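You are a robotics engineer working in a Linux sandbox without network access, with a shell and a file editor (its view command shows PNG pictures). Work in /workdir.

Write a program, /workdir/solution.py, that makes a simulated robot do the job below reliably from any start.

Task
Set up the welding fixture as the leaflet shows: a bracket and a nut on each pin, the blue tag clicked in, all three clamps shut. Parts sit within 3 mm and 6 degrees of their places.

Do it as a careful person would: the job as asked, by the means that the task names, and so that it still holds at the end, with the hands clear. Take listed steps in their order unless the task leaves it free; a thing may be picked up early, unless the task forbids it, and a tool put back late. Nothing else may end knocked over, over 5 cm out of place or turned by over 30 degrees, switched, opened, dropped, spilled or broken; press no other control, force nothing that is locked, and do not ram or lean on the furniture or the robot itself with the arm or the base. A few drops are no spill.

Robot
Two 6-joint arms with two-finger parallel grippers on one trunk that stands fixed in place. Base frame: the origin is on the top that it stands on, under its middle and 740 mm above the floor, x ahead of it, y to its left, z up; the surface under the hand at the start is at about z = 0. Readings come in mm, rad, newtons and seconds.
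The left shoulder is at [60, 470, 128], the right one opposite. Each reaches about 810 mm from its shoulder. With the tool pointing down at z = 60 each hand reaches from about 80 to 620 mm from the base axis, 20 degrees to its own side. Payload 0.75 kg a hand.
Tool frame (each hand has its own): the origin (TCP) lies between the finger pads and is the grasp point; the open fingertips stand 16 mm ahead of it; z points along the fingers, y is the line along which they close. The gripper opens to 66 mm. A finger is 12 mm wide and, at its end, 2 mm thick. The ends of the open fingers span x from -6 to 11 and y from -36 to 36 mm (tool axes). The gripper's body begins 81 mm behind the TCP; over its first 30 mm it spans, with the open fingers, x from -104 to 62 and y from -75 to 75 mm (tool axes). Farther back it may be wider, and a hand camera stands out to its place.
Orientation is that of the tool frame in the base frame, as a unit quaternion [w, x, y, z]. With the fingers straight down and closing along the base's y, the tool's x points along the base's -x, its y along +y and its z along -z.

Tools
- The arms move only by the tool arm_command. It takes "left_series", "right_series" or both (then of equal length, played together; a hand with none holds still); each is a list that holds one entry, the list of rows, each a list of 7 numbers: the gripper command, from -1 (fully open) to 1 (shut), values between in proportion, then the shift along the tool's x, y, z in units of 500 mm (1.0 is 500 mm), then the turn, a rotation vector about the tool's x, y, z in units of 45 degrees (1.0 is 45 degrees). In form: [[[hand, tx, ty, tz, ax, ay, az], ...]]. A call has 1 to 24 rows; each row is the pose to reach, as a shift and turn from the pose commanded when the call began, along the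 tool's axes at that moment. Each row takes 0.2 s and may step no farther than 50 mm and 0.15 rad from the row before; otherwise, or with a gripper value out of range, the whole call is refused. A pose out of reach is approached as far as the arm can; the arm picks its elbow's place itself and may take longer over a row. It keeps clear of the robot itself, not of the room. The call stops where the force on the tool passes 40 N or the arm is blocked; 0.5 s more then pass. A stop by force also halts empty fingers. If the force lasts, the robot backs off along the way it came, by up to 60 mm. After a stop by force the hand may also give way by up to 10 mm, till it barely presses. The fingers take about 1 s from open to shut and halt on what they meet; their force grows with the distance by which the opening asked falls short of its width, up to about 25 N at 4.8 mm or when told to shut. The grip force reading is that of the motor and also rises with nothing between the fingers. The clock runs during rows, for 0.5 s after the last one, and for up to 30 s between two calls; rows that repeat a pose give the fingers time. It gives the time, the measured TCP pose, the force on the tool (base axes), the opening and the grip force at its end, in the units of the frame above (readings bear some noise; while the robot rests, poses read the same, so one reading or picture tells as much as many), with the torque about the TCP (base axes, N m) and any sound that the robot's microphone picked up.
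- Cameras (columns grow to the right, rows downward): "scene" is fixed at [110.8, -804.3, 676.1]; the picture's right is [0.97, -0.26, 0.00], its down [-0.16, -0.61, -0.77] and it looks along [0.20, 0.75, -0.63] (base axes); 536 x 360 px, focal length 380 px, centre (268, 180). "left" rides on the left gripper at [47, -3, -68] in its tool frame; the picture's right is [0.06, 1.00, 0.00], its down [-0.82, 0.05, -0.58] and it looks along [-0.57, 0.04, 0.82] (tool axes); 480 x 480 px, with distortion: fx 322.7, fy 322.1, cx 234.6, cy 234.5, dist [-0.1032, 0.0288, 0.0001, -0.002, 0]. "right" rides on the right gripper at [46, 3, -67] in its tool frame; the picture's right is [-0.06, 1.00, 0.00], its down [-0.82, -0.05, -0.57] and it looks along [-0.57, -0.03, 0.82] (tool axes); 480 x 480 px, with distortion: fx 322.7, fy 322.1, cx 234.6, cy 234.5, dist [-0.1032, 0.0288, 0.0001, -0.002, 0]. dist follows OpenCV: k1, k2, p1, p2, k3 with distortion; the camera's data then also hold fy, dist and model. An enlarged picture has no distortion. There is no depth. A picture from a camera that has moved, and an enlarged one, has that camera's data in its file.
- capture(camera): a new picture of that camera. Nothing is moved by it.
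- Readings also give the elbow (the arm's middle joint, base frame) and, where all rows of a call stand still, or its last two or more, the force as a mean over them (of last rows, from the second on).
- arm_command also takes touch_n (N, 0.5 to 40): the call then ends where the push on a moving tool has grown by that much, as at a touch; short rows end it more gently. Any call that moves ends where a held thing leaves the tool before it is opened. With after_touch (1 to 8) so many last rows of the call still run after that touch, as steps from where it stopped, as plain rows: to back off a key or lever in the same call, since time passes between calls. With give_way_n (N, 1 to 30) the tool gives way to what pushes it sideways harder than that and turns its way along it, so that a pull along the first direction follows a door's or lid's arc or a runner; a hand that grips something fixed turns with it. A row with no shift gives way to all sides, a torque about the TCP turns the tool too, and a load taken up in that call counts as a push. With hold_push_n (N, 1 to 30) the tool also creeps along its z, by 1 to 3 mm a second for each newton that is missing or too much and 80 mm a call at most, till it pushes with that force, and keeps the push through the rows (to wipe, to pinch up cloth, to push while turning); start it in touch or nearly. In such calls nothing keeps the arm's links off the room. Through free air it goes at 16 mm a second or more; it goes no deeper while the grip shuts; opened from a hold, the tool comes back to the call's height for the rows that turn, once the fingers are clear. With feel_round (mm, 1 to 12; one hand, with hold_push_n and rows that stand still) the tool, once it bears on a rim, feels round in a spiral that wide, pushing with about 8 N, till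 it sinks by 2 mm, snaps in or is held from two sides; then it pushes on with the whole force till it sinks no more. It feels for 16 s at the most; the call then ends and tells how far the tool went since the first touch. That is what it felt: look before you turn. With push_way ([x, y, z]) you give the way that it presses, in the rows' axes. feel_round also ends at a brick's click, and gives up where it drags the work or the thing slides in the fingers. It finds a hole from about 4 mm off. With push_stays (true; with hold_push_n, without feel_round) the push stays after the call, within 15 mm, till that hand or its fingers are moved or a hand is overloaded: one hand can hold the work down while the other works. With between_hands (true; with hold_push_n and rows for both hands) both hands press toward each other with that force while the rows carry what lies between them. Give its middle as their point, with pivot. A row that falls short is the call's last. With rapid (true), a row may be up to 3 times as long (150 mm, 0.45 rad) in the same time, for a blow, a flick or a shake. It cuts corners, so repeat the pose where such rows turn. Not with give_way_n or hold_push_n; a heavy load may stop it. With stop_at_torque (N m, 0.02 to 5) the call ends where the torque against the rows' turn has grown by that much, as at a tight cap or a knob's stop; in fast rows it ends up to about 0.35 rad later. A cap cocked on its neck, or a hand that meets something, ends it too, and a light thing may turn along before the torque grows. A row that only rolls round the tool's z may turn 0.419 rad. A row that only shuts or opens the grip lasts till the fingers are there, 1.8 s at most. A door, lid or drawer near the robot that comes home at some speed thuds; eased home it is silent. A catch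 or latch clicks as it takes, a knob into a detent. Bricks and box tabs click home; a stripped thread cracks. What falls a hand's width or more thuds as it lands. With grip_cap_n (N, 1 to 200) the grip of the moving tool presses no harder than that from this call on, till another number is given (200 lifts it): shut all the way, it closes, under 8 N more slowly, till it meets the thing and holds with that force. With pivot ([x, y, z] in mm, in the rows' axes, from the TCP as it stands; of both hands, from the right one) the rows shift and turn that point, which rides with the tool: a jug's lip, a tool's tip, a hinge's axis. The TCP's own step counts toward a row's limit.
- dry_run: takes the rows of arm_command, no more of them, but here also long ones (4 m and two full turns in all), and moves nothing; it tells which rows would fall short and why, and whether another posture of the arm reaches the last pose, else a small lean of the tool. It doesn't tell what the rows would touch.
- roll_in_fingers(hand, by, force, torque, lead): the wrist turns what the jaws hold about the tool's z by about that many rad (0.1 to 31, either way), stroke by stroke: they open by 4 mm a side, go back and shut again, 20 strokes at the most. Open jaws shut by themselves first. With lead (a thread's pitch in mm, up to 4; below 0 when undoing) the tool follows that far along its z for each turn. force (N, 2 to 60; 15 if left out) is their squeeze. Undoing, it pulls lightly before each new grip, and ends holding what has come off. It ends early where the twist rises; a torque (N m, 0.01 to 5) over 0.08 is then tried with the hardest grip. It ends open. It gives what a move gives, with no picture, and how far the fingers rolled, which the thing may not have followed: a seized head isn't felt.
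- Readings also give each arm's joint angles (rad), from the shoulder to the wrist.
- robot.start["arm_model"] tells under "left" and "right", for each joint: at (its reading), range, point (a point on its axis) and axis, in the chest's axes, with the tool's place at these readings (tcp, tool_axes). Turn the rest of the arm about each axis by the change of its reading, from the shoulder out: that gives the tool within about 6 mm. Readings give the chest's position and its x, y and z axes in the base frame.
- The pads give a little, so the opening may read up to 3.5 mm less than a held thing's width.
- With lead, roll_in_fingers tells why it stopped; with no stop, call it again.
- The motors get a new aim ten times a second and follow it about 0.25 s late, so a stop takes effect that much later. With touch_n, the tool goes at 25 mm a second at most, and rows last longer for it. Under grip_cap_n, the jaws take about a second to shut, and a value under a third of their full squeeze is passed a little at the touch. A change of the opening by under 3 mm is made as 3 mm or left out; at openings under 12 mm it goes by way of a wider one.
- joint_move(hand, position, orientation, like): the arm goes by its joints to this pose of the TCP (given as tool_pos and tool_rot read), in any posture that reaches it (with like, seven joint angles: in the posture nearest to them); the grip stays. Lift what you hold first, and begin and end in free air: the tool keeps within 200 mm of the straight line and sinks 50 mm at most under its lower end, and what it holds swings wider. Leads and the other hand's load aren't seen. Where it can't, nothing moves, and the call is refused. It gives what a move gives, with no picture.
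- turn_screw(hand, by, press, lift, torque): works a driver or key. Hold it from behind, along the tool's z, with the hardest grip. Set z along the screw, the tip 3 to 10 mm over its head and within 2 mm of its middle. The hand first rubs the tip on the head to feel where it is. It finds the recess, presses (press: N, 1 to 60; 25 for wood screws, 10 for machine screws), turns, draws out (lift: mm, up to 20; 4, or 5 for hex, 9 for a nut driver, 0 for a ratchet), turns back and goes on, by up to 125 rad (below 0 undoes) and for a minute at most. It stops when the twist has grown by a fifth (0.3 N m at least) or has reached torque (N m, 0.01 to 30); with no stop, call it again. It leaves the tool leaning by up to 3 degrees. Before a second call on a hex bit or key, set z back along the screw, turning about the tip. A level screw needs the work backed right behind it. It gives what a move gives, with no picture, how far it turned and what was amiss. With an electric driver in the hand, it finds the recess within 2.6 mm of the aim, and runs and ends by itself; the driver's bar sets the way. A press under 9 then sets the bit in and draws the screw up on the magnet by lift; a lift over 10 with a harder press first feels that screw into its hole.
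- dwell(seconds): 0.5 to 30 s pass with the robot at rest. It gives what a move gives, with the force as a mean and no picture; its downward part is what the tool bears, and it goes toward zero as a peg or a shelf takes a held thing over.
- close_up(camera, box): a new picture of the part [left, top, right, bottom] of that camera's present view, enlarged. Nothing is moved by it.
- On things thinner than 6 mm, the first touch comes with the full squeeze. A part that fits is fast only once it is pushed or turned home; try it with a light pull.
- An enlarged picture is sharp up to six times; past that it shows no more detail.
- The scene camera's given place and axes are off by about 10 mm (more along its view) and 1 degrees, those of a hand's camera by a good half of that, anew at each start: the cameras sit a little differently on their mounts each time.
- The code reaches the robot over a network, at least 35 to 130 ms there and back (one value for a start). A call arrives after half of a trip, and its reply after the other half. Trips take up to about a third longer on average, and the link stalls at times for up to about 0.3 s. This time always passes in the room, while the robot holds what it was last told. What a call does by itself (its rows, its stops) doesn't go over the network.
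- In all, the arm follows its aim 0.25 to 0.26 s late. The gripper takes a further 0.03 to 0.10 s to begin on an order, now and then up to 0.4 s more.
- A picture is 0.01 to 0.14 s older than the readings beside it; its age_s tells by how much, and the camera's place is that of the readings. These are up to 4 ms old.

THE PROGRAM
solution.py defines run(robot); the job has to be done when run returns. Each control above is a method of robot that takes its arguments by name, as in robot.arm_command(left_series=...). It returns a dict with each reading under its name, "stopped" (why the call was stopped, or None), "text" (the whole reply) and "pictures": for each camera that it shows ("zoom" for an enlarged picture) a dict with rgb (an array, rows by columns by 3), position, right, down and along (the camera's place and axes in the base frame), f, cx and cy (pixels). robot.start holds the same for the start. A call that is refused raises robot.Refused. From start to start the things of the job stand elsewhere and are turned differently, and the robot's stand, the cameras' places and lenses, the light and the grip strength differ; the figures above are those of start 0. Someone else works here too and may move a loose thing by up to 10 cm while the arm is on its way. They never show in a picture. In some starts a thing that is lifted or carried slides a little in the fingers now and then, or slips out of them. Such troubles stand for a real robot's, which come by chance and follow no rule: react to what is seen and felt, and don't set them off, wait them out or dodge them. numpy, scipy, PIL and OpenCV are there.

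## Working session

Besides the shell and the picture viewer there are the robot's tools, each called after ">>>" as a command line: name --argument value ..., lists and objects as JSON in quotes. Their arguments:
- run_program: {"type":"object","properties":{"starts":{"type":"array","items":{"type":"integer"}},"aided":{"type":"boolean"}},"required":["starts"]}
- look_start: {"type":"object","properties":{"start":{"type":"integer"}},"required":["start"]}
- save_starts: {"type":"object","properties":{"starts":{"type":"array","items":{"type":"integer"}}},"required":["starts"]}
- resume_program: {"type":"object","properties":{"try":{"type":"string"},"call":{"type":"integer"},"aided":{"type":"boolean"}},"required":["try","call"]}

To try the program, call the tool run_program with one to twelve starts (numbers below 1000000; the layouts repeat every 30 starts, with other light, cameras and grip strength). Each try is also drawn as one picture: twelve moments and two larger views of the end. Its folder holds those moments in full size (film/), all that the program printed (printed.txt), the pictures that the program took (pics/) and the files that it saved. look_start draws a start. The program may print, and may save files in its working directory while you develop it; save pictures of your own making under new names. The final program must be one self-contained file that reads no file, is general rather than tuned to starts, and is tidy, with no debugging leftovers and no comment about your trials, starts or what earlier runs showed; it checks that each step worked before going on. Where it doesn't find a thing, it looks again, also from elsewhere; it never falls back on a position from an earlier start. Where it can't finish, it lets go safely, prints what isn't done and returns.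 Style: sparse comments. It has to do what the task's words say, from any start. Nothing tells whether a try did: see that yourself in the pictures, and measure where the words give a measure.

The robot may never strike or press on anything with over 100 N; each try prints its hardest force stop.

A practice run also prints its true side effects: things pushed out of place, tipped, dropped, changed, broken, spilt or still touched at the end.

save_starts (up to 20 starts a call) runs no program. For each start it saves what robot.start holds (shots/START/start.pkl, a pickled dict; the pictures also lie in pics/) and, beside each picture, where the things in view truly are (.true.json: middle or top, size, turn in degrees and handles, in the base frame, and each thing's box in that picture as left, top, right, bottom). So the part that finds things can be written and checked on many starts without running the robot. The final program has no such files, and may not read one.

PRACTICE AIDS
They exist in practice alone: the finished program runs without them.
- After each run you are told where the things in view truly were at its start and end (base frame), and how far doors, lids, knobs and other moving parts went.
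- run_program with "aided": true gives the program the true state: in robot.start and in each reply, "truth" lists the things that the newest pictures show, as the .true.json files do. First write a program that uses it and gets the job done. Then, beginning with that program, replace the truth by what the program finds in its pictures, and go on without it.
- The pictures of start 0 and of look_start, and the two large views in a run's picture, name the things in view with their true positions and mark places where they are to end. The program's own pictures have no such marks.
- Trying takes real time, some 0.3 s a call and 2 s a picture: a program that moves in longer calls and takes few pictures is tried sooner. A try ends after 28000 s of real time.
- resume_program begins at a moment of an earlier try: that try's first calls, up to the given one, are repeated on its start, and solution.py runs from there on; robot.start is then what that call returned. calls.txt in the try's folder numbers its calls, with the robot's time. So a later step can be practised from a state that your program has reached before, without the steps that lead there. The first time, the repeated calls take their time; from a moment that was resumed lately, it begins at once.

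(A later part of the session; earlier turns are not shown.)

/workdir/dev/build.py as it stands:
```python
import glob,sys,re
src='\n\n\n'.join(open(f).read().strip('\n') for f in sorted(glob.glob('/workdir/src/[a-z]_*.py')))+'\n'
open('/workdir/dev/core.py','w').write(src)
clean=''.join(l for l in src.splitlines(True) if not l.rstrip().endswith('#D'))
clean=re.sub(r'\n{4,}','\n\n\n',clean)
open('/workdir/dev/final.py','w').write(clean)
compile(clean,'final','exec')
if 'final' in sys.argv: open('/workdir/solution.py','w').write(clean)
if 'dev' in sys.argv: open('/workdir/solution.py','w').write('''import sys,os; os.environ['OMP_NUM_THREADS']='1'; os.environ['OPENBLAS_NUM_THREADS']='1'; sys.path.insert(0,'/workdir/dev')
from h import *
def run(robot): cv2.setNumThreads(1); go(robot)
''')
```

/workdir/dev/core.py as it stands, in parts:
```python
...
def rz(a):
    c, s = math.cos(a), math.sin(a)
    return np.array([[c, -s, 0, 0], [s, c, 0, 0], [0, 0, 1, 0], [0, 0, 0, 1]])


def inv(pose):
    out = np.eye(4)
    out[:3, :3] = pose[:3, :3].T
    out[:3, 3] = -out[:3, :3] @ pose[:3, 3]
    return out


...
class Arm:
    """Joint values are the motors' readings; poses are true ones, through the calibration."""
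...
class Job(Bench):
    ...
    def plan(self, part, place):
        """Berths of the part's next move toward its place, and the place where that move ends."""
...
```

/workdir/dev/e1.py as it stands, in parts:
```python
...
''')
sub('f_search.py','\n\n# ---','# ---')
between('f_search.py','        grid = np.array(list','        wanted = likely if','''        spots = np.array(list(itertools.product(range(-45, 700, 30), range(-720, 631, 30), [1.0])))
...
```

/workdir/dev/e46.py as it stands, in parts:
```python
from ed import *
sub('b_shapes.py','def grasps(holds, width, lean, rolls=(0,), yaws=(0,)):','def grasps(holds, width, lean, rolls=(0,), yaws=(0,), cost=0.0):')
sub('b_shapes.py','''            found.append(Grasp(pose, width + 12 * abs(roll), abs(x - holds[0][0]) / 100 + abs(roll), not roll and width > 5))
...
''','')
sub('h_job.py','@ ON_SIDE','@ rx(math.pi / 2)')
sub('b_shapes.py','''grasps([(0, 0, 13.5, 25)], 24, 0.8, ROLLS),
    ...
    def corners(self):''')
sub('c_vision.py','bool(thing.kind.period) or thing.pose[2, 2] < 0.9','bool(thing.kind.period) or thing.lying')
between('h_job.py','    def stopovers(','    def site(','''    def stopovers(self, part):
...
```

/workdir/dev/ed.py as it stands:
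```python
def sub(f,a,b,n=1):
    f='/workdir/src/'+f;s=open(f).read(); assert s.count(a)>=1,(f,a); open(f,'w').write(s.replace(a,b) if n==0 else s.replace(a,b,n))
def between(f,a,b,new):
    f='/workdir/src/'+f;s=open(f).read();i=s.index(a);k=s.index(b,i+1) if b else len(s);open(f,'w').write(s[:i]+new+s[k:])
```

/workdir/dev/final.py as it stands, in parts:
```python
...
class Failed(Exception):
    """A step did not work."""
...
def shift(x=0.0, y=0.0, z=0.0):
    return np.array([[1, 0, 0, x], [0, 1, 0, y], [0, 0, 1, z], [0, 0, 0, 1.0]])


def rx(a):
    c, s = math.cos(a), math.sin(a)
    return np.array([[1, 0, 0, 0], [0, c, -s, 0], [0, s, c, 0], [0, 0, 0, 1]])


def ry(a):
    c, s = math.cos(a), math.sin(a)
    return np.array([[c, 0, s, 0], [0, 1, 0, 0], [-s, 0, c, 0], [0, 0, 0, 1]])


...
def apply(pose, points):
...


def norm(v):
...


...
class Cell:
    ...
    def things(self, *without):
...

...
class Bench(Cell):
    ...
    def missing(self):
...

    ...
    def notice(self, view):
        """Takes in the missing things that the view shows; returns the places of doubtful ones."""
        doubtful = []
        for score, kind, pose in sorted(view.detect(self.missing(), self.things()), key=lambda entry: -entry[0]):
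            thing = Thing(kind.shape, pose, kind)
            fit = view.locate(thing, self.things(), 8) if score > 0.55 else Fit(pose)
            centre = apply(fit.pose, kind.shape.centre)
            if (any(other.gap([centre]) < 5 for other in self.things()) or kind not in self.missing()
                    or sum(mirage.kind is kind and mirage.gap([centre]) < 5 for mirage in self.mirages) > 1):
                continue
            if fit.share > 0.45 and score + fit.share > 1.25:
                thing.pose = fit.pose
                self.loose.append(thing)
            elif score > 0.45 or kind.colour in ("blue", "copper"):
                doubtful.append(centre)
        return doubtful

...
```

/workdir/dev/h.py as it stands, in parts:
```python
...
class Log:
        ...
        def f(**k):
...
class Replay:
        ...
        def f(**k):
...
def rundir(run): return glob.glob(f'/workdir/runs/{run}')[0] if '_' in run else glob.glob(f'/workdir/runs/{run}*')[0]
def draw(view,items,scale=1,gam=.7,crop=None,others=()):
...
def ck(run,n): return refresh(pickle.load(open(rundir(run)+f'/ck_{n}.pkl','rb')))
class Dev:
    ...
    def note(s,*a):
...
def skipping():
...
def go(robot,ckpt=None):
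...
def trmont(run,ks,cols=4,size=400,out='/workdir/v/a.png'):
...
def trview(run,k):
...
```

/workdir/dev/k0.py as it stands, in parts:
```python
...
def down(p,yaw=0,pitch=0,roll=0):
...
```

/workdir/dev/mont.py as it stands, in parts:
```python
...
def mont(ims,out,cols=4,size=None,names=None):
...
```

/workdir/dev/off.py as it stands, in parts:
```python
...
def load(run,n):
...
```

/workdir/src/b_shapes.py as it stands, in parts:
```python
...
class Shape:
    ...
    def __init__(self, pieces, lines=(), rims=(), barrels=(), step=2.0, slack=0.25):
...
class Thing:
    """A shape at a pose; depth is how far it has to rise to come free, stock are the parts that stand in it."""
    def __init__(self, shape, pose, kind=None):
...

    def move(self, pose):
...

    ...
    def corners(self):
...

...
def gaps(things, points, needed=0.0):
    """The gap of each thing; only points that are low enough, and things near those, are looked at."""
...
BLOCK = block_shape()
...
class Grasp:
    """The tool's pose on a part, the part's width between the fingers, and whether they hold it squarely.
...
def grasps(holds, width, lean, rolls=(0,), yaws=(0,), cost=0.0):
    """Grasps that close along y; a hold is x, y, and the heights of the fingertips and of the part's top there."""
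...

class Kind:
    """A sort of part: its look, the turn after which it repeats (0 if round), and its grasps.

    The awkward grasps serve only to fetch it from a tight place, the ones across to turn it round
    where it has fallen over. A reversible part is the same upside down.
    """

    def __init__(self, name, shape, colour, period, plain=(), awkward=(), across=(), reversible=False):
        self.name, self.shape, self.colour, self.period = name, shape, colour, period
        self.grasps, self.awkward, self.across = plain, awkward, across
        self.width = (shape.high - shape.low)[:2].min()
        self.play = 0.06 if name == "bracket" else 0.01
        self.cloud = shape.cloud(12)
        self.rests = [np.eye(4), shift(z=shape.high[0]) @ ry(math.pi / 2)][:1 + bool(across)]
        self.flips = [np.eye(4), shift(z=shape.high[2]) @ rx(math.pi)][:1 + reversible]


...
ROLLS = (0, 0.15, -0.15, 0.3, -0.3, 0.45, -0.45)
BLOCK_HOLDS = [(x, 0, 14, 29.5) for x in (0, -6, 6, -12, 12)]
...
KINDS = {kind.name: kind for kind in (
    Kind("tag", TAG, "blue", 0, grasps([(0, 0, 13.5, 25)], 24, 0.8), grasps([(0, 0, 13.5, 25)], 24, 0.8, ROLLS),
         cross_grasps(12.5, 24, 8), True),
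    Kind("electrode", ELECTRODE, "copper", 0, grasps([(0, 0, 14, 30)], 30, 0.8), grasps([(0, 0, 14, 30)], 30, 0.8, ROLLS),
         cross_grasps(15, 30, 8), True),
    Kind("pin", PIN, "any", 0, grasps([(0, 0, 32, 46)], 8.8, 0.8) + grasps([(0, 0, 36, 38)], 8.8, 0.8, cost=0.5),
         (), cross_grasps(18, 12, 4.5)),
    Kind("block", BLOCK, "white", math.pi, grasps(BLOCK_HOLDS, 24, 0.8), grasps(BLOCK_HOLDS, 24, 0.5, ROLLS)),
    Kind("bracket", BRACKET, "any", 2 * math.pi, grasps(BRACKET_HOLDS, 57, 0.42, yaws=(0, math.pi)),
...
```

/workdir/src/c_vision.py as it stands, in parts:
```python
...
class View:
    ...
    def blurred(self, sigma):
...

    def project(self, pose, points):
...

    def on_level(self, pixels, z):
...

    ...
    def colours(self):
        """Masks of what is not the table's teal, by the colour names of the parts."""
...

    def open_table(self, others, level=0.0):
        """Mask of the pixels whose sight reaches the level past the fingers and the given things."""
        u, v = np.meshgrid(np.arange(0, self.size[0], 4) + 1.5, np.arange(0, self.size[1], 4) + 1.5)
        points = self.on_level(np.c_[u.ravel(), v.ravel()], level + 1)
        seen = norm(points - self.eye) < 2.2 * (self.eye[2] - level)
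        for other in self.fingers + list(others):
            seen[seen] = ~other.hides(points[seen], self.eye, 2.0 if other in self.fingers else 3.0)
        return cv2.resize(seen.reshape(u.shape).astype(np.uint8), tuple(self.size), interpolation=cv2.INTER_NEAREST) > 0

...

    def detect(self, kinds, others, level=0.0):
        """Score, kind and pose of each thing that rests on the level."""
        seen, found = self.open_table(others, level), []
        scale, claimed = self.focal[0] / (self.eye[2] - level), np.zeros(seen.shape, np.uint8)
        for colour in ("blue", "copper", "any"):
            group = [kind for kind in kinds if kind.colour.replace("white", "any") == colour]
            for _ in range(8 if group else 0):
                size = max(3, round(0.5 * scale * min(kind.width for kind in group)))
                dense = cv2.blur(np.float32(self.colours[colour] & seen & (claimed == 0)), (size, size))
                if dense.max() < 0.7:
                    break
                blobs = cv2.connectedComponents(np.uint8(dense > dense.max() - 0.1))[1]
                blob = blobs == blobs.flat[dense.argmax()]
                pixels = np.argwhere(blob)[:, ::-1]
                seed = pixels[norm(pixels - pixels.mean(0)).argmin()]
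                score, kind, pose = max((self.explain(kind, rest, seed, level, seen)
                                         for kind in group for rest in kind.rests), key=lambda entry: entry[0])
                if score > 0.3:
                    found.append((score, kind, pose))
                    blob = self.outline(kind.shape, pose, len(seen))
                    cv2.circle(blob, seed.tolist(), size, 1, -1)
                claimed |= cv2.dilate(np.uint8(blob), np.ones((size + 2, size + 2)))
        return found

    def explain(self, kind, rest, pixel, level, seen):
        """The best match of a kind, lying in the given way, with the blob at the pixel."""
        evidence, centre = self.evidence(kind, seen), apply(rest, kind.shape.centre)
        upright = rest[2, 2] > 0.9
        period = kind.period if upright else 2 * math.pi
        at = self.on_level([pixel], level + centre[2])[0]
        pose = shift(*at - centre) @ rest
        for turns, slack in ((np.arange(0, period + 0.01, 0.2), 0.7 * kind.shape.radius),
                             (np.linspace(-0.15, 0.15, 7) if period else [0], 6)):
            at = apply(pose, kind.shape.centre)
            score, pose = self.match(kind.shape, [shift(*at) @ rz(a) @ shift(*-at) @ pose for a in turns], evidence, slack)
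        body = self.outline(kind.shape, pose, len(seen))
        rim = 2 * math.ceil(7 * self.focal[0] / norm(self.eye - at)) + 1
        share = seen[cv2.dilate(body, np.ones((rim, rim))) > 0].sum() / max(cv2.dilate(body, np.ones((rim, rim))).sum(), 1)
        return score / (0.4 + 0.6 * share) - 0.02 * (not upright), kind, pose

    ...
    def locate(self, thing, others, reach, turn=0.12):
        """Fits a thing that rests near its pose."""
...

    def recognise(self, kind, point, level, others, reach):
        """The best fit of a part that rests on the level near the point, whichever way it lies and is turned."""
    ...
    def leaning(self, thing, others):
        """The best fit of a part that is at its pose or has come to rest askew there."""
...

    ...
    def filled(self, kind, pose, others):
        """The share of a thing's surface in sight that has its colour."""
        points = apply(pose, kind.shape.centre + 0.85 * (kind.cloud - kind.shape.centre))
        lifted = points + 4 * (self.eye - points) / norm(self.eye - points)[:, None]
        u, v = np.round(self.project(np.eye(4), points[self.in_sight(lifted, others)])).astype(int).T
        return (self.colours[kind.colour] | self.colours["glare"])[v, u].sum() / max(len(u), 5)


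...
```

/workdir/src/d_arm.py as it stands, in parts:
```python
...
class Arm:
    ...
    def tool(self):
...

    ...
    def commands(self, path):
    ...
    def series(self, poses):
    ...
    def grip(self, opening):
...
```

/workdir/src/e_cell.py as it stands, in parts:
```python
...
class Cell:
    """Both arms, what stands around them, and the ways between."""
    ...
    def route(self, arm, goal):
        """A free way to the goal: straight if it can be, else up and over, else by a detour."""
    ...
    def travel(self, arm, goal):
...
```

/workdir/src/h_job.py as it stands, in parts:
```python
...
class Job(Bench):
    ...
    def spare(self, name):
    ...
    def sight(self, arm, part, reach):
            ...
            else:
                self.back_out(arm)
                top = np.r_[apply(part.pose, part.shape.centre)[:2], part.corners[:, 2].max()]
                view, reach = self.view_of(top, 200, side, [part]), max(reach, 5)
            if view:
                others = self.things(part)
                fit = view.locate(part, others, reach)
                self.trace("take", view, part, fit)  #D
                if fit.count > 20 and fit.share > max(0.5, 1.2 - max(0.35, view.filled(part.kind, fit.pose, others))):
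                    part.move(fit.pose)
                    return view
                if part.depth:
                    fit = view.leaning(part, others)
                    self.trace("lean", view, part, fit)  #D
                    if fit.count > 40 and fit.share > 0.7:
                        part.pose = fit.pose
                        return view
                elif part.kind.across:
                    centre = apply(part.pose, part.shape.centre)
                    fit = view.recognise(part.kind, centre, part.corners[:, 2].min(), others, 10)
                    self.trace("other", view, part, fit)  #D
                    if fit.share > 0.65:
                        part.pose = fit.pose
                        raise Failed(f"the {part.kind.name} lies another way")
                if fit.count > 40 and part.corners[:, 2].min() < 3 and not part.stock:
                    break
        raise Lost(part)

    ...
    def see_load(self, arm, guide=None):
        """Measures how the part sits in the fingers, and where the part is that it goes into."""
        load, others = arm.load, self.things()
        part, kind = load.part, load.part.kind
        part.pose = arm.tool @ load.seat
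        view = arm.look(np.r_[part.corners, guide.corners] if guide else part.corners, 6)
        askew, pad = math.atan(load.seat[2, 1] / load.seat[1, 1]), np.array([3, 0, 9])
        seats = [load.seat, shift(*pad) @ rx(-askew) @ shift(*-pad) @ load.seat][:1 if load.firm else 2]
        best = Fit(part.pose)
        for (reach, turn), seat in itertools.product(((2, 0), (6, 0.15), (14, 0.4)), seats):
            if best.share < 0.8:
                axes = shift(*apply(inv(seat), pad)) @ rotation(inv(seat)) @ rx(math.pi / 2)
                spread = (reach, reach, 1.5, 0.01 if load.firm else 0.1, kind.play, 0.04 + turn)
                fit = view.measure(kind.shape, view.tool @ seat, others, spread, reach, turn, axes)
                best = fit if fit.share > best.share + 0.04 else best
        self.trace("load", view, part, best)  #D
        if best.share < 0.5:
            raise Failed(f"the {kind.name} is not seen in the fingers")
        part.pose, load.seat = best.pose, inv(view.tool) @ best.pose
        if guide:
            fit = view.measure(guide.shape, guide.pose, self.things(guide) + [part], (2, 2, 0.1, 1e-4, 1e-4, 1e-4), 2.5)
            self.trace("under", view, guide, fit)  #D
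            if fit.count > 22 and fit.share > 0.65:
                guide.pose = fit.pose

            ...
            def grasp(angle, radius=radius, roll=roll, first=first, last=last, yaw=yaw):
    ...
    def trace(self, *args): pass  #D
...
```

```bash
cd /workdir/dev; python3 - <<'E'
from ed import *
sub('b_shapes.py','''class Kind:
''','''def block_cross_grasps():
    """Grasps on a block that lies on its side or upside down."""
    sideways = grasps([(x, 0, -2, 12) for x in (0, 10, -10)], 29.3, 0.8, yaws=(0, math.pi))
    return [Grasp(turn @ grasp.pose, grasp.width, grasp.cost)
            for turn, choice in ((shift(z=14.6) @ rx(-math.pi / 2), sideways),
                                 (shift(z=29.3) @ rx(math.pi), grasps(BLOCK_HOLDS[:3], 24, 0.8))) for grasp in choice]


class Kind:
''')
sub('b_shapes.py','''    def __init__(self, name, shape, colour, period, plain=(), awkward=(), across=(), reversible=False):''',
'''    def __init__(self, name, shape, colour, period, plain=(), awkward=(), across=(), reversible=False):''')
sub('b_shapes.py','''        self.rests = [np.eye(4), shift(z=shape.high[0]) @ ry(math.pi / 2)][:1 + bool(across)]
''','''        falls = [rx(math.pi / 2), rx(math.pi)] * bool(period) + [ry(math.pi / 2)] if across else []
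        self.rests = [np.eye(4)] + [shift(z=-apply(fall, shape.box)[:, 2].min()) @ fall for fall in falls]
''')
sub('b_shapes.py','''grasps(BLOCK_HOLDS, 24, 0.5, ROLLS)),''','''grasps(BLOCK_HOLDS, 24, 0.5, ROLLS),
         block_cross_grasps()),''')
sub('c_vision.py','''    def detect(self, kinds, others, level=0.0):
        """Score, kind and pose of each thing that rests on the level."""
        seen, found = self.open_table(others, level), []
        scale, claimed = self.focal[0] / (self.eye[2] - level), np.zeros(seen.shape, np.uint8)
''','''    def detect(self, kinds, others, fallen):
        """Score, kind and pose of each thing that stands on the table or, if things may have fallen, lies there."""
        seen, found = self.open_table(others), []
        scale, claimed = self.focal[0] / self.eye[2], np.zeros(seen.shape, np.uint8)
''')
sub('c_vision.py','''                score, kind, pose = max((self.explain(kind, rest, seed, level, seen)
                                         for kind in group for rest in kind.rests), key=lambda entry: entry[0])''',
'''                score, kind, pose = max((self.explain(kind, rest, seed, seen) for kind in group
                                         for rest in (kind.rests if fallen else kind.rests[:1])), key=lambda entry: entry[0])''')
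sub('c_vision.py','def explain(self, kind, rest, pixel, level, seen):','def explain(self, kind, rest, pixel, seen):')
sub('c_vision.py','at = self.on_level([pixel], level + centre[2])[0]','at = self.on_level([pixel], centre[2])[0]')
sub('c_vision.py','''    def open_table(self, others, level=0.0):
        """Mask of the pixels whose sight reaches the level past the fingers and the given things."""''','''    def open_table(self, others):
        """Mask of the pixels whose sight reaches the table past the fingers and the given things."""''')
sub('c_vision.py','''v.ravel()], level + 1)
        seen = norm(points - self.eye) < 2.2 * (self.eye[2] - level)''','''v.ravel()], 1)
        seen = norm(points - self.eye) < 2.2 * self.eye[2]''')
sub('f_search.py','''        for score, kind, pose in sorted(view.detect(self.missing(), self.things()), key=lambda entry: -entry[0]):''',
'''        found = view.detect(self.missing(), self.things(), self.last_seen is not None)
        for score, kind, pose in sorted(found, key=lambda entry: -entry[0]):''')
between('h_job.py','''                if fit.count > 20 and fit.share > max(0.5''','''                if fit.count > 40 and part.corners''','''                if fit.share < 0.75 and part.kind.across and not part.depth:
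                    centre = apply(part.pose, part.shape.centre)
                    other = view.recognise(part.kind, centre, part.corners[:, 2].min(), others, 10)
                    self.trace("other", view, part, other)  #D
                    if other.share > max(0.65, fit.share + 0.15):
                        part.pose = other.pose
                        raise Failed(f"the {part.kind.name} lies another way")
                if fit.count > 20 and fit.share > max(0.5, 1.2 - max(0.35, view.filled(part.kind, fit.pose, others))):
                    part.move(fit.pose)
                    return view
                if part.depth:
                    fit = view.leaning(part, others)
                    self.trace("lean", view, part, fit)  #D
                    if fit.count > 40 and fit.share > 0.7:
                        part.pose = fit.pose
                        return view
''')
sub('h_job.py','''        askew, pad = math.atan(load.seat[2, 1] / load.seat[1, 1]), np.array([3, 0, 9])
        seats = [load.seat, shift(*pad) @ rx(-askew) @ shift(*-pad) @ load.seat][:1 if load.firm else 2]
''','''        seats, pad = [load.seat], np.array([3, 0, 9])
        if not load.firm:
            seats.append(shift(*pad) @ rx(-math.atan(load.seat[2, 1] / load.seat[1, 1])) @ shift(*-pad) @ load.seat)
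''')
E
grep -n "open_table(" ../src/*.py | cut -c1-150; python3 build.py; python3 names.py final.py; cat > t2.py <<'E'
from h import *
for k in KINDS.values(): print(k.name,[np.round(r[2],1).tolist() for r in k.rests],len(k.across))
j=ck('051_start100',441)
v,kind,p0,p1=trview('051_start100',95)
b=j.spare('block')[0]
t0=time.time();f=v.recognise(b.kind,apply(b.pose,b.shape.centre),0,j.things(b),10);print(f.share,f.count,f.pose,time.time()-t0)
ims=[draw(v,[(BLOCK,f.pose,(0,255,255))])]
tr=open(rundir('051_start100')+'/trace.txt').read().splitlines()
ks=[int(l.split()[1][1:]) for l in tr if ' search ' in l and 370<int(l.split()[0])<425]
for k in ks[:7]:
    v=trview('051_start100',k)[0]
    t0=time.time();d=v.detect([KINDS['block']],j.things(b),True)
    print(k,[(round(s,2),p[2,:3].round(1),apply(p,BLOCK.centre).round(),round(v.locate(Thing(BLOCK,p,KINDS['block']),j.things(b),8).share,2)) for s,_,p in d],round(time.time()-t0,1))
    if d and len(ims)<4: ims.append(draw(v,[(BLOCK,p,(0,255,255)) for s,_,p in d]))
mont(ims,'/workdir/v/a.png',4,330)
E
python3 t2.py
```

```text
../src/c_vision.py:143:    def open_table(self, others):
../src/c_vision.py:168:        seen, found = self.open_table(others), []
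../src/c_vision.py:289:        colours, seen = view.colours, view.open_table([])
../src/c_vision.py:315:    lights = [cv2.blur(np.float32((view.colours["white"] * 2 - 1) * view.open_table(others)), (5, 5)) for view in views]
../src/f_search.py:122:            strange = np.uint8((view.colours["any"] | view.colours["blue"]) & view.open_table(self.things()))
unused globals ['__doc__', 'run']
attrs never read []
attrs never set []
long lines [] lines 2003
tag [[0.0, 0.0, 1.0, 0.0], [-1.0, 0.0, 0.0, 12.0]] 18
electrode [[0.0, 0.0, 1.0, 0.0], [-1.0, 0.0, 0.0, 15.0]] 18
pin [[0.0, 0.0, 1.0, 0.0], [-1.0, 0.0, 0.0, 6.0]] 18
block [[0.0, 0.0, 1.0, 0.0], [0.0, 1.0, 0.0, 11.9], [0.0, 0.0, -1.0, 41.8], [-1.0, 0.0, 0.0, 39.2]] 117
bracket [[0.0, 0.0, 1.0, 0.0]] 0
nut [[0.0, 0.0, 1.0, 0.0]] 0
holder [[0.0, 0.0, 1.0, 0.0]] 0
button [[0.0, 0.0, 1.0, 0.0]] 0
handle [[0.0, 0.0, 1.0, 0.0]] 0
0.8636363636363636 176 [[   1.      0.      0.05  166.12]
 [   0.05   -0.     -1.   -369.03]
 [  -0.      1.     -0.     11.58]
 [   0.      0.      0.      1.  ]] 16.106025457382202
74 [(np.float64(0.81), array([0., 1., 0.]), array([ 169., -390.,   12.]), 0.89), (np.float64(0.32), array([0., 1., 0.]), array([ 172., -703.,   12.]), 0.26)] 1.2
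75 [(np.float64(0.84), array([0., 1., 0.]), array([ 166., -390.,   12.]), 0.84), (np.float64(0.34), array([ 0.,  0., -1.]), array([ 211., -696.,   21.]), 0.2), (np.float64(0.41), array([ 0.,  0., -1.]), array([ 119., -698.,   21.]), 0.19), (np.float64(0.42), array([0., 1., 0.]), array([ 319., -701.,   12.]), 0.25), (np.float64(0.36), array([0., 1., 0.]), array([ 367., -701.,   12.]), 0.17), (np.float64(0.37), array([0., 1., 0.]), array([  98., -735.,   12.]), 0.17), (np.float64(0.32), array([0., 1., 0.]), array([ 397., -700.,   12.]), 0.23), (np.float64(0.31), array([0., 0., 1.]), array([ 200., -707.,   21.]), 0.18)] 3.3
76 [(np.float64(0.85), array([0., 1., 0.]), array([ 166., -390.,   12.]), 0.81), (np.float64(0.32), array([0., 1., 0.]), array([ 178., -703.,   12.]), 0.15), (np.float64(0.35), array([ 0.,  0., -1.]), array([ 278., -695.,   21.]), 0.36), (np.float64(0.4), array([0., 1., 0.]), array([ 116., -703.,   12.]), 0.18), (np.float64(0.41), array([0., 1., 0.]), array([ 344., -700.,   12.]), 0.18), (np.float64(0.39), array([0., 1., 0.]), array([  97., -735.,   12.]), 0.16), (np.float64(0.37), array([0., 1., 0.]), array([ 385., -701.,   12.]), 0.2), (np.float64(0.31), array([ 0.,  0., -1.]), array([ 210., -697.,   21.]), 0.21)] 3.3
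77 [(np.float64(0.89), array([0., 1., 0.]), array([ 167., -391.,   12.]), 0.79), (np.float64(0.47), array([0., 1., 0.]), array([ 115., -703.,   12.]), 0.19), (np.float64(0.32), array([0., 1., 0.]), array([ 166., -703.,   12.]), 0.22)] 1.6
78 [(np.float64(0.38), array([0., 1., 0.]), array([-373., -194.,   12.]), 0.16), (np.float64(0.39), array([0., 1., 0.]), array([-374., -268.,   12.]), 0.18), (np.float64(0.38), array([0., 1., 0.]), array([-374., -179.,   12.]), 0.2)] 1.6
79 [] 0.0
80 [(np.float64(0.32), array([ 0.,  0., -1.]), array([-136.,  276.,   21.]), 0.3), (np.float64(0.34), array([-1.,  0.,  0.]), array([-101.,  358.,   39.]), 0.19), (np.float64(0.33), array([ 0.,  0., -1.]), array([-136.,  275.,   21.]), 0.27)] 1.6
```

View /workdir/v/a.png

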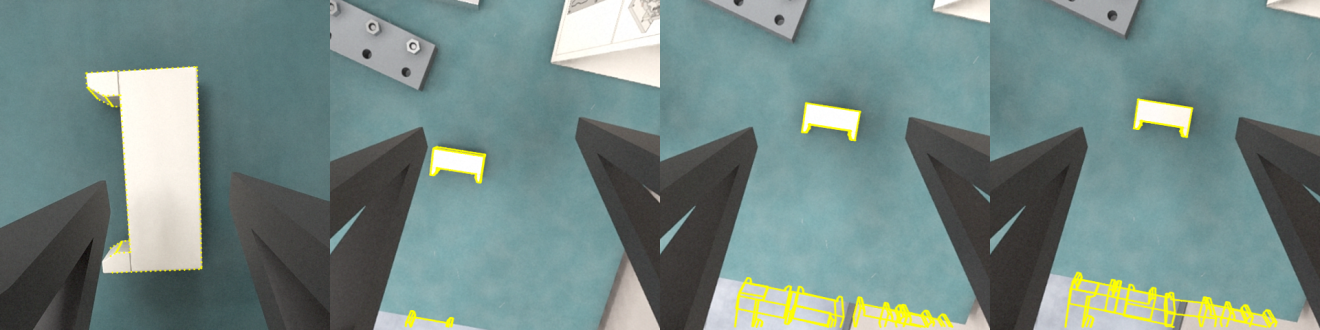

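```bash
cd /workdir/dev; cat > t3.py <<'E'
from h import *
Arm.allows=lambda s,p:True
j=ck('051_start100',441)
b=j.spare('block')[0];place=[p for p in j.places if p.kind.name=='block' and not p.part][0]
rng=np.random.default_rng(int(sys.argv[1]));base=j.arms[0].base_frame
for n in range(int(sys.argv[2])):
    r=[1,1,1,2,3][n%5]
    while True:
        xy=apply(base,(rng.uniform(50,560),rng.uniform(-480,-100),0))
        b.pose=shift(*xy[:2])@rz(rng.uniform(0,6.28))@b.kind.rests[r]
        if gaps(j.things(b),apply(b.pose,b.kind.cloud)).min()>4: break
    t0=time.time()
    try:
        pick,put,goal=j.plan(b,place)
        print(r,apply(inv(base),xy)[:2].round(),pick.arm.side,goal is place,round(pick.cost+put.cost,2),np.degrees(np.arccos([-pick.tool()[2,2],-put.tool()[2,2]])).round(),goal.pose[:3,3].round(),round(time.time()-t0))
    except Failed as e: print(r,apply(inv(base),xy)[:2].round(),e,round(time.time()-t0))
E
export OMP_NUM_THREADS=1 OPENBLAS_NUM_THREADS=1; (timeout 500 python3 t3.py 1 15 > o1.txt &); timeout 500 python3 t3.py 2 15 > o2.txt; sleep 20; cat o1.txt o2.txt
```

```text
1 [ 534. -362.] right False 2.66 [46. 44.] [-145. -118.   39.] 9
1 [ 472. -325.] right False 2.72 [36. 54.] [ -31. -125.   57.] 7
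1 [  64. -194.] right False 2.65 [46. 44.] [-145. -118.   39.] 9
2 [ 281. -429.] right False 2.53 [46. 44.] [-156. -150.   39.] 6
3 [ 193. -296.] right True 3.19 [54. 36.] [75.  0.  8.] 7
1 [ 313. -436.] right False 2.69 [36. 54.] [ -31. -125.   57.] 16
1 [  70. -279.] right False 2.68 [36. 54.] [-145. -118.   39.] 28
1 [  82. -236.] right False 2.69 [36. 54.] [ -31. -125.   57.] 19
2 [ 352. -381.] right False 2.54 [46. 44.] [-156. -150.   39.] 8
3 [ 310. -286.] right True 3.0 [61. 29.] [75.  0.  8.] 9
1 [ 125. -169.] left False 2.63 [46. 44.] [-145.  168.   39.] 13
1 [ 451. -407.] right False 2.64 [46. 44.] [-145. -118.   39.] 8
1 [ 160. -237.] right False 2.69 [36. 54.] [ -31. -125.   57.] 15
2 [ 541. -423.] right False 2.97 [29. 61.] [-156. -150.   39.] 6
3 [ 506. -319.] right True 3.24 [61. 29.] [75.  0.  8.] 6
1 [  97. -252.] right False 2.68 [36. 54.] [ -31. -125.   57.] 9
1 [ 250. -409.] right False 2.71 [46. 44.] [-156. -150.   39.] 22
1 [ 404. -439.] right False 2.67 [36. 54.] [-145. -118.   39.] 9
2 [ 153. -144.] left False 2.54 [46. 44.] [-156.  150.   39.] 7
3 [ 483. -235.] right True 3.0 [61. 29.] [75.  0.  8.] 7
1 [ 473. -291.] right False 2.66 [46. 44.] [-145. -118.   39.] 11
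1 [ 441. -325.] right False 2.64 [46. 44.] [-145. -118.   39.] 13
1 [ 101. -309.] right False 3.12 [46. 44.] [-156. -150.   39.] 14
2 [ 472. -438.] right False 2.65 [36. 54.] [-156. -150.   39.] 8
3 [ 551. -311.] right True 3.22 [61. 29.] [75.  0.  8.] 8
1 [ 317. -477.] right False 2.68 [36. 54.] [-145. -118.   39.] 11
1 [ 157. -313.] right False 2.67 [36. 54.] [-145. -118.   39.] 13
1 [ 363. -372.] right False 2.67 [46. 44.] [-145. -118.   39.] 9
2 [ 541. -457.] right False 2.55 [46. 44.] [-156. -150.   39.] 6
3 [ 144. -306.] right False 2.41 [44. 44.] [-156. -150.   39.] 10
```

```bash
cd /workdir/dev; cat > ../solution.py <<'E'
import sys,os; os.environ['OMP_NUM_THREADS']='1'; os.environ['OPENBLAS_NUM_THREADS']='1'; sys.path.insert(0,'/workdir/dev')
from h import *
def run(robot):
    cv2.setNumThreads(1)
    und=Job.undone
    Job.undone=lambda j:[s for s in und(j) if s[0].startswith('block')]
    Job.review=lambda j:setattr(j,'reviewed',True)
    go(robot,('051_start100',441))
E
```

```text
(no output)
```

>>> resume_program --try "051_start100" --call 441

```text
start 100: the program ran to its end; ended at 1457 s after 276 calls; force stops 0; side effects: none; picture: runs/052_start100/film.png
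truly, at the start (base frame, mm): copper electrode middle [87.0, -75.0, 15.0], turned -171.0 degrees; black locating pin middle [248.0, -243.0, 31.0], turned -103.0 degrees; white rest block middle [95.0, -250.0, 21.0], turned 11.0 degrees; bracket blank middle [167.0, 311.0, 17.0], turned -107.0 degrees; weld nut middle [256.0, -208.0, 24.0], turned -103.0 degrees; copper electrode middle [524.0, -201.0, 15.0], turned 155.0 degrees; black locating pin middle [307.0, -256.0, 31.0], turned -103.0 degrees; white rest block middle [359.0, -511.0, 21.0], turned 49.0 degrees; bracket blank middle [289.0, 296.0, 17.0], turned -98.0 degrees; weld nut middle [315.0, -221.0, 24.0], turned -103.0 degrees; copper electrode middle [372.0, -377.0, 15.0], turned -92.0 degrees; black locating pin middle [366.0, -269.0, 31.0], turned -103.0 degrees; white rest block middle [555.0, -304.0, 21.0], turned 108.0 degrees; bracket blank middle [491.0, 348.0, 17.0], turned 135.0 degrees; weld nut middle [373.0, -234.0, 24.0], turned -103.0 degrees; blue data tag middle [497.0, 45.0, 13.0], turned 21.0 degrees
truly, at the end (base frame, mm): copper electrode middle [296.0, 100.0, 23.0], turned -141.0 degrees; white rest block middle [370.0, 100.0, 29.0], turned -90.0 degrees; bracket blank middle [167.0, 311.0, 17.0], turned -107.0 degrees; weld nut middle [256.0, -209.0, 24.0], turned -103.0 degrees; copper electrode middle [295.0, 1.0, 23.0], turned -175.0 degrees; white rest block middle [370.0, -100.0, 29.0], turned -90.0 degrees; bracket blank middle [289.0, 296.0, 17.0], turned -98.0 degrees; weld nut middle [314.0, -222.0, 24.0], turned -103.0 degrees; copper electrode middle [296.0, -100.0, 23.0], turned -47.0 degrees; white rest block middle [161.0, -100.0, 40.0], turned 60.0 degrees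; bracket blank middle [491.0, 348.0, 17.0], turned 135.0 degrees; weld nut middle [373.0, -235.0, 24.0], turned -103.0 degrees; blue data tag middle [233.0, -50.0, 21.0], turned 124.0 degrees; pin and nut holder middle [310.0, -239.0, 13.0], turned -103.0 degrees; right red clamp middle [454.0, -100.0, 79.0], turned to 90.0 degrees (shut 0.0, open 90.0); left red clamp middle [454.0, 100.0, 79.0], turned to 90.0 degrees (shut 0.0, open 90.0)
truly, parts that move: right red clamp turns from 0 (shut) to 90 (open) degrees: 90 at the start, 90 to 90 on the way, 90 at the end; left red clamp turns from 0 (shut) to 90 (open) degrees: 90 at the start, 90 to 90 on the way, 90 at the end; middle red clamp turns from 0 (shut) to 90 (open) degrees: 90 at the start, 90 to 90 on the way, 90 at the end
444 trouble: the block lies another way
484 trouble: the block is not where it was
504 trouble: the block lies another way
521 trouble: the block is not where it was
583 trouble: not found: block
599 trouble: the block lies another way
616 trouble: the block is not where it was
638 trouble: the block lies another way
652 trouble: the block is not where it was
714 trouble: not found: block
giving up not found: block
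['block into its place']
```

```bash
cd /workdir/dev; grep -v ckpt ../runs/052_start100/trace.txt | cut -c1-110 | head -60
```

```text
441 move block right True 0.97 24
444 #1 take block r [4.2 0.3 -0.1 0.0 0.0 -0.4] 200 0.31 0.91 x1.6
444 #2 other block r [-0.6 12.7 11.5 90.0 -0.4 -0.4] 177 0.89 0.91 x1.6
444 trouble: the block lies another way
453 move block right False 2.68 90
456 #3 take block r [0.2 -0.2 -0.1 0.0 0.2 0.0] 195 0.91 0.90 x1.8
459 #4 take block r [0.1 0.2 0.3 0.0 -0.1 0.0] 181 0.90 0.90 x1.6
460   land [0.8 -0.0 -0.2] [2.7 0.6 3.2]
461   grip block [0.8 0.1 0.3 -0.0 0.1 0.1] 29.0
466 #5 load block r [0.3 0.7 -0.7 -0.0 0.0 -0.6] 151 0.84 0.19 x1.4
467   land [0.9 0.7 0.1] [1.7 1.2 3.0]
467   over [3.7 -1.0 5.4]
468   down [1.6 0.6 1.0] [3.4 -3.2 9.1]
473 #6 take block r [1.2 -0.2 1.5 -0.7 -0.0 -0.0] 176 0.83 0.79 x1.7
473   proud 1.635103859825837
477 move block left True 3.01 29
484 #7 take block l [0.8 1.3 -1.5 1.3 -0.1 -0.0] 150 0.81 0.00 x1.8
484 trouble: the block is not where it was
493 #8 search r []
500 move block right True 3.31 29
504 #9 take block r [-0.8 0.5 0.1 0.1 0.0 0.0] 176 0.53 1.00 x2.1
504 #10 other block r [-0.1 0.6 41.2 -180.0 -0.3 0.2] 159 0.93 1.00 x2.1
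504 trouble: the block lies another way
512 move block left True 3.0 29
518 #11 take block l [1.5 -0.6 -1.9 0.2 -0.1 0.0] 149 0.89 0.00 x1.8
521 #12 take block l [-0.2 -0.0 -0.1 -0.5 0.0 0.0] 145 0.84 0.01 x1.5
521 trouble: the block is not where it was
530 #13 search r ['block']
533 #14 search r ['block']
536 #15 search r ['block']
541 #16 search l ['block']
545 #17 search r ['block']
549 #18 search l ['block']
552 #19 search l ['block']
555 #20 search l ['block']
559 #21 search r ['block']
562 #22 search r ['block']
565 #23 search r ['block']
568 #24 search r ['block']
572 #25 search l ['block']
575 #26 search l ['block']
579 #27 search l ['block']
583 #28 search l ['block']
583 trouble: not found: block
588 #29 search r []
595 move block right True 3.3 29
599 #30 take block r [-0.6 0.3 0.3 -0.0 0.0 0.0] 176 0.52 1.00 x2.1
599 #31 other block r [0.1 0.5 41.4 179.8 0.2 -0.0] 158 0.95 1.00 x2.1
599 trouble: the block lies another way
607 move block left True 3.01 29
613 #32 take block l [1.8 -0.3 -1.7 0.1 -0.1 -0.0] 147 0.86 0.00 x1.9
616 #33 take block l [-0.2 -0.5 -0.2 -0.4 0.0 0.0] 145 0.83 0.01 x1.5
616 trouble: the block is not where it was
626 #34 search r []
634 move block right True 3.31 29
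638 #35 take block r [-0.5 0.5 0.3 0.3 0.0 0.0] 176 0.55 1.00 x2.1
638 #36 other block r [0.2 0.5 41.5 -179.9 -0.2 0.1] 158 0.93 1.00 x2.1
638 trouble: the block lies another way
646 move block left True 3.01 29
652 #37 take block l [1.8 -0.6 -1.6 0.2 -0.1 0.0] 148 0.84 0.00 x1.8
```

```bash
cd /workdir/dev; python3 - <<'E'
from h import *
trmont('052_start100',[5,7,12,10],4,330)
for k in (5,7,12):
    v,kind,p0,p1=trview('052_start100',k)
    u=v.project(p1,BLOCK.centre*(1,1,.7)).astype(int);print(v.blurred(2)[u[1],u[0]],{c:bool(m[u[1],u[0]]) for c,m in v.colours.items()})
E
```

```text
[128.66 123.46 113.89] {'any': True, 'white': True, 'blue': False, 'copper': False, 'red': False, 'glare': False}
[122.25 118.97 108.55] {'any': True, 'white': False, 'blue': False, 'copper': False, 'red': False, 'glare': False}
[101.09  98.76  91.58] {'any': True, 'white': False, 'blue': False, 'copper': False, 'red': False, 'glare': False}
```

View /workdir/v/a.png

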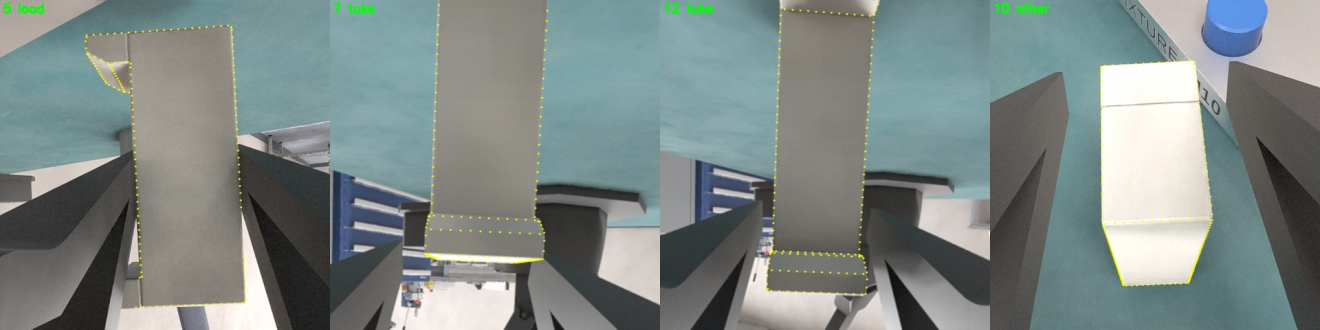

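```bash
cd /workdir/dev; python3 - <<'E'
from ed import *
sub('c_vision.py','''        return (self.colours[kind.colour] | self.colours["glare"])[v, u].sum() / max(len(u), 5)''',
'''        return (self.colours[kind.colour.replace("white", "any")] | self.colours["glare"])[v, u].sum() / max(len(u), 5)''')
E
python3 build.py
```

```text
(no output)
```

>>> resume_program --try "051_start100" --call 441

```text
start 100: the program ran to its end; ended at 977 s after 67 calls; force stops 0; side effects: none; picture: runs/053_start100/film.png
truly, at the start (base frame, mm): copper electrode middle [87.0, -75.0, 15.0], turned -171.0 degrees; black locating pin middle [248.0, -243.0, 31.0], turned -103.0 degrees; white rest block middle [95.0, -250.0, 21.0], turned 11.0 degrees; bracket blank middle [167.0, 311.0, 17.0], turned -107.0 degrees; weld nut middle [256.0, -208.0, 24.0], turned -103.0 degrees; copper electrode middle [524.0, -201.0, 15.0], turned 155.0 degrees; black locating pin middle [307.0, -256.0, 31.0], turned -103.0 degrees; white rest block middle [359.0, -511.0, 21.0], turned 49.0 degrees; bracket blank middle [289.0, 296.0, 17.0], turned -98.0 degrees; weld nut middle [315.0, -221.0, 24.0], turned -103.0 degrees; copper electrode middle [372.0, -377.0, 15.0], turned -92.0 degrees; black locating pin middle [366.0, -269.0, 31.0], turned -103.0 degrees; white rest block middle [555.0, -304.0, 21.0], turned 108.0 degrees; bracket blank middle [491.0, 348.0, 17.0], turned 135.0 degrees; weld nut middle [373.0, -234.0, 24.0], turned -103.0 degrees; blue data tag middle [497.0, 45.0, 13.0], turned 21.0 degrees
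truly, at the end (base frame, mm): copper electrode middle [296.0, 100.0, 23.0], turned -141.0 degrees; white rest block middle [370.0, 100.0, 29.0], turned -90.0 degrees; bracket blank middle [167.0, 311.0, 17.0], turned -107.0 degrees; weld nut middle [256.0, -209.0, 24.0], turned -103.0 degrees; copper electrode middle [295.0, 1.0, 23.0], turned -175.0 degrees; white rest block middle [370.0, -100.0, 29.0], turned -90.0 degrees; bracket blank middle [289.0, 296.0, 17.0], turned -98.0 degrees; weld nut middle [314.0, -222.0, 24.0], turned -103.0 degrees; copper electrode middle [296.0, -100.0, 23.0], turned -47.0 degrees; white rest block middle [370.0, -1.0, 29.0], turned -90.0 degrees; bracket blank middle [491.0, 348.0, 17.0], turned 135.0 degrees; weld nut middle [373.0, -235.0, 24.0], turned -103.0 degrees; blue data tag middle [233.0, -50.0, 21.0], turned 124.0 degrees; pin and nut holder middle [310.0, -239.0, 13.0], turned -103.0 degrees; left red clamp middle [454.0, 100.0, 79.0], turned to 90.0 degrees (shut 0.0, open 90.0); right red clamp middle [454.0, -100.0, 79.0], turned to 90.0 degrees (shut 0.0, open 90.0)
truly, parts that move: right red clamp turns from 0 (shut) to 90 (open) degrees: 90 at the start, 90 to 90 on the way, 90 at the end; middle red clamp turns from 0 (shut) to 90 (open) degrees: 90 at the start, 90 to 90 on the way, 90 at the end; left red clamp turns from 0 (shut) to 90 (open) degrees: 90 at the start, 90 to 90 on the way, 90 at the end
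444 trouble: the block lies another way
[]
```

```bash
cd /workdir/dev; grep -v ckpt ../runs/053_start100/trace.txt | cut -c1-110 | sed -n 15,50p
```

```text
473   proud 1.2816544485885757
477 move block left True 3.01 29
483 #7 take block l [0.8 1.3 -1.9 1.5 -0.1 -0.0] 151 0.86 1.00 x1.8
486 #8 take block l [-0.3 -0.3 0.1 -0.6 0.0 0.0] 143 0.85 1.00 x1.5
487   land [-0.8 0.2 0.9] [-1.2 1.1 3.0]
488   grip block [0.9 0.8 0.3 -0.1 0.1 -0.1] 23.1
493 #9 load block l [1.2 0.1 -0.3 0.0 0.3 -1.0] 194 0.82 1.00 x1.2
493 #10 under  l [0.0 0.0 0.0 0.0 0.0 0.0] 0 0.00 None x1.2
495   land [-0.2 -0.5 2.2] [-4.7 6.9 0.5]
497 #11 load block l [-0.3 -0.1 -0.0 0.0 -0.0 -0.2] 191 0.88 1.00 x1.2
497 #12 under  l [0.0 0.0 0.0 0.0 0.0 0.0] 0 0.00 None x1.2
497   over [0.1 -0.9 19.2]
498   press 5 [0.0 0.0] [-0.4 -1.0 -0.7] [1.4 -0.1 7.0]
500   press 5 [0.3 0.8] [-0.2 0.2 -5.0] [0.8 -1.1 2.4]
501   down [0.5 -0.7 0.2] [0.6 -0.4 6.6]
506 #13 take block l [-0.6 -0.7 0.3 0.0 0.0 -0.2] 215 0.93 1.00 x2.5
506   proud 0.5763480952337234
```

```bash
cd /workdir/dev; cat >> h.py <<'E'
def dropping2(counts,seed):
    """dev only: lets go of parts on the way"""
    rng=np.random.default_rng(seed);travel=Cell.travel;done=set();keep=[]
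    def f(j,a,goal):
        if a.load and counts.get(a.load.part.kind.name,0)>0 and id(a.load.part) not in done:
            name=a.load.part.kind.name;counts[name]-=1;done.add(id(a.load.part));keep.append(a.load.part)
            path=j.route(a,goal);k=min(int(rng.integers(1,10)),len(path)-3)
            poses=list(a.commands(list(path[:k+3])))
            ser=a.series(poses);rows=ser[a.side+'_series'][0];w=a.width
            for r in rows[k-1:]: r[0]=1-2*min(w+7,66)/66
            try: a.note(a.robot.arm_command(**ser));a.command=poses[-1]
            except a.robot.Refused as e: core.print('trouble: REFUSED');a.aim=a.q;return travel(j,a,goal)
            a.grip(min(w+9,66));a.grip(0);core.print('trouble: DROPPED',name,k,a.tool[:3,3].round())
            raise Failed('the held thing left the tool')
        travel(j,a,goal)
    Cell.travel=f
E
cat > ../solution.py <<'E'
import sys,os; os.environ['OMP_NUM_THREADS']='1'; os.environ['OPENBLAS_NUM_THREADS']='1'; sys.path.insert(0,'/workdir/dev')
from h import *
def run(robot):
    cv2.setNumThreads(1)
    skipping(); dropping2(dict(tag=1,electrode=1,pin=1,block=2,bracket=2,nut=1),int(abs(robot.start['left_tool_pos'][1])*10)+1)
    und=Job.undone
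    Job.undone=lambda j:[s for s in und(j) if s[0]!='clamp shut']
    Job.review=lambda j:setattr(j,'reviewed',True)
    go(robot)
E
```

```text
(no output)
```

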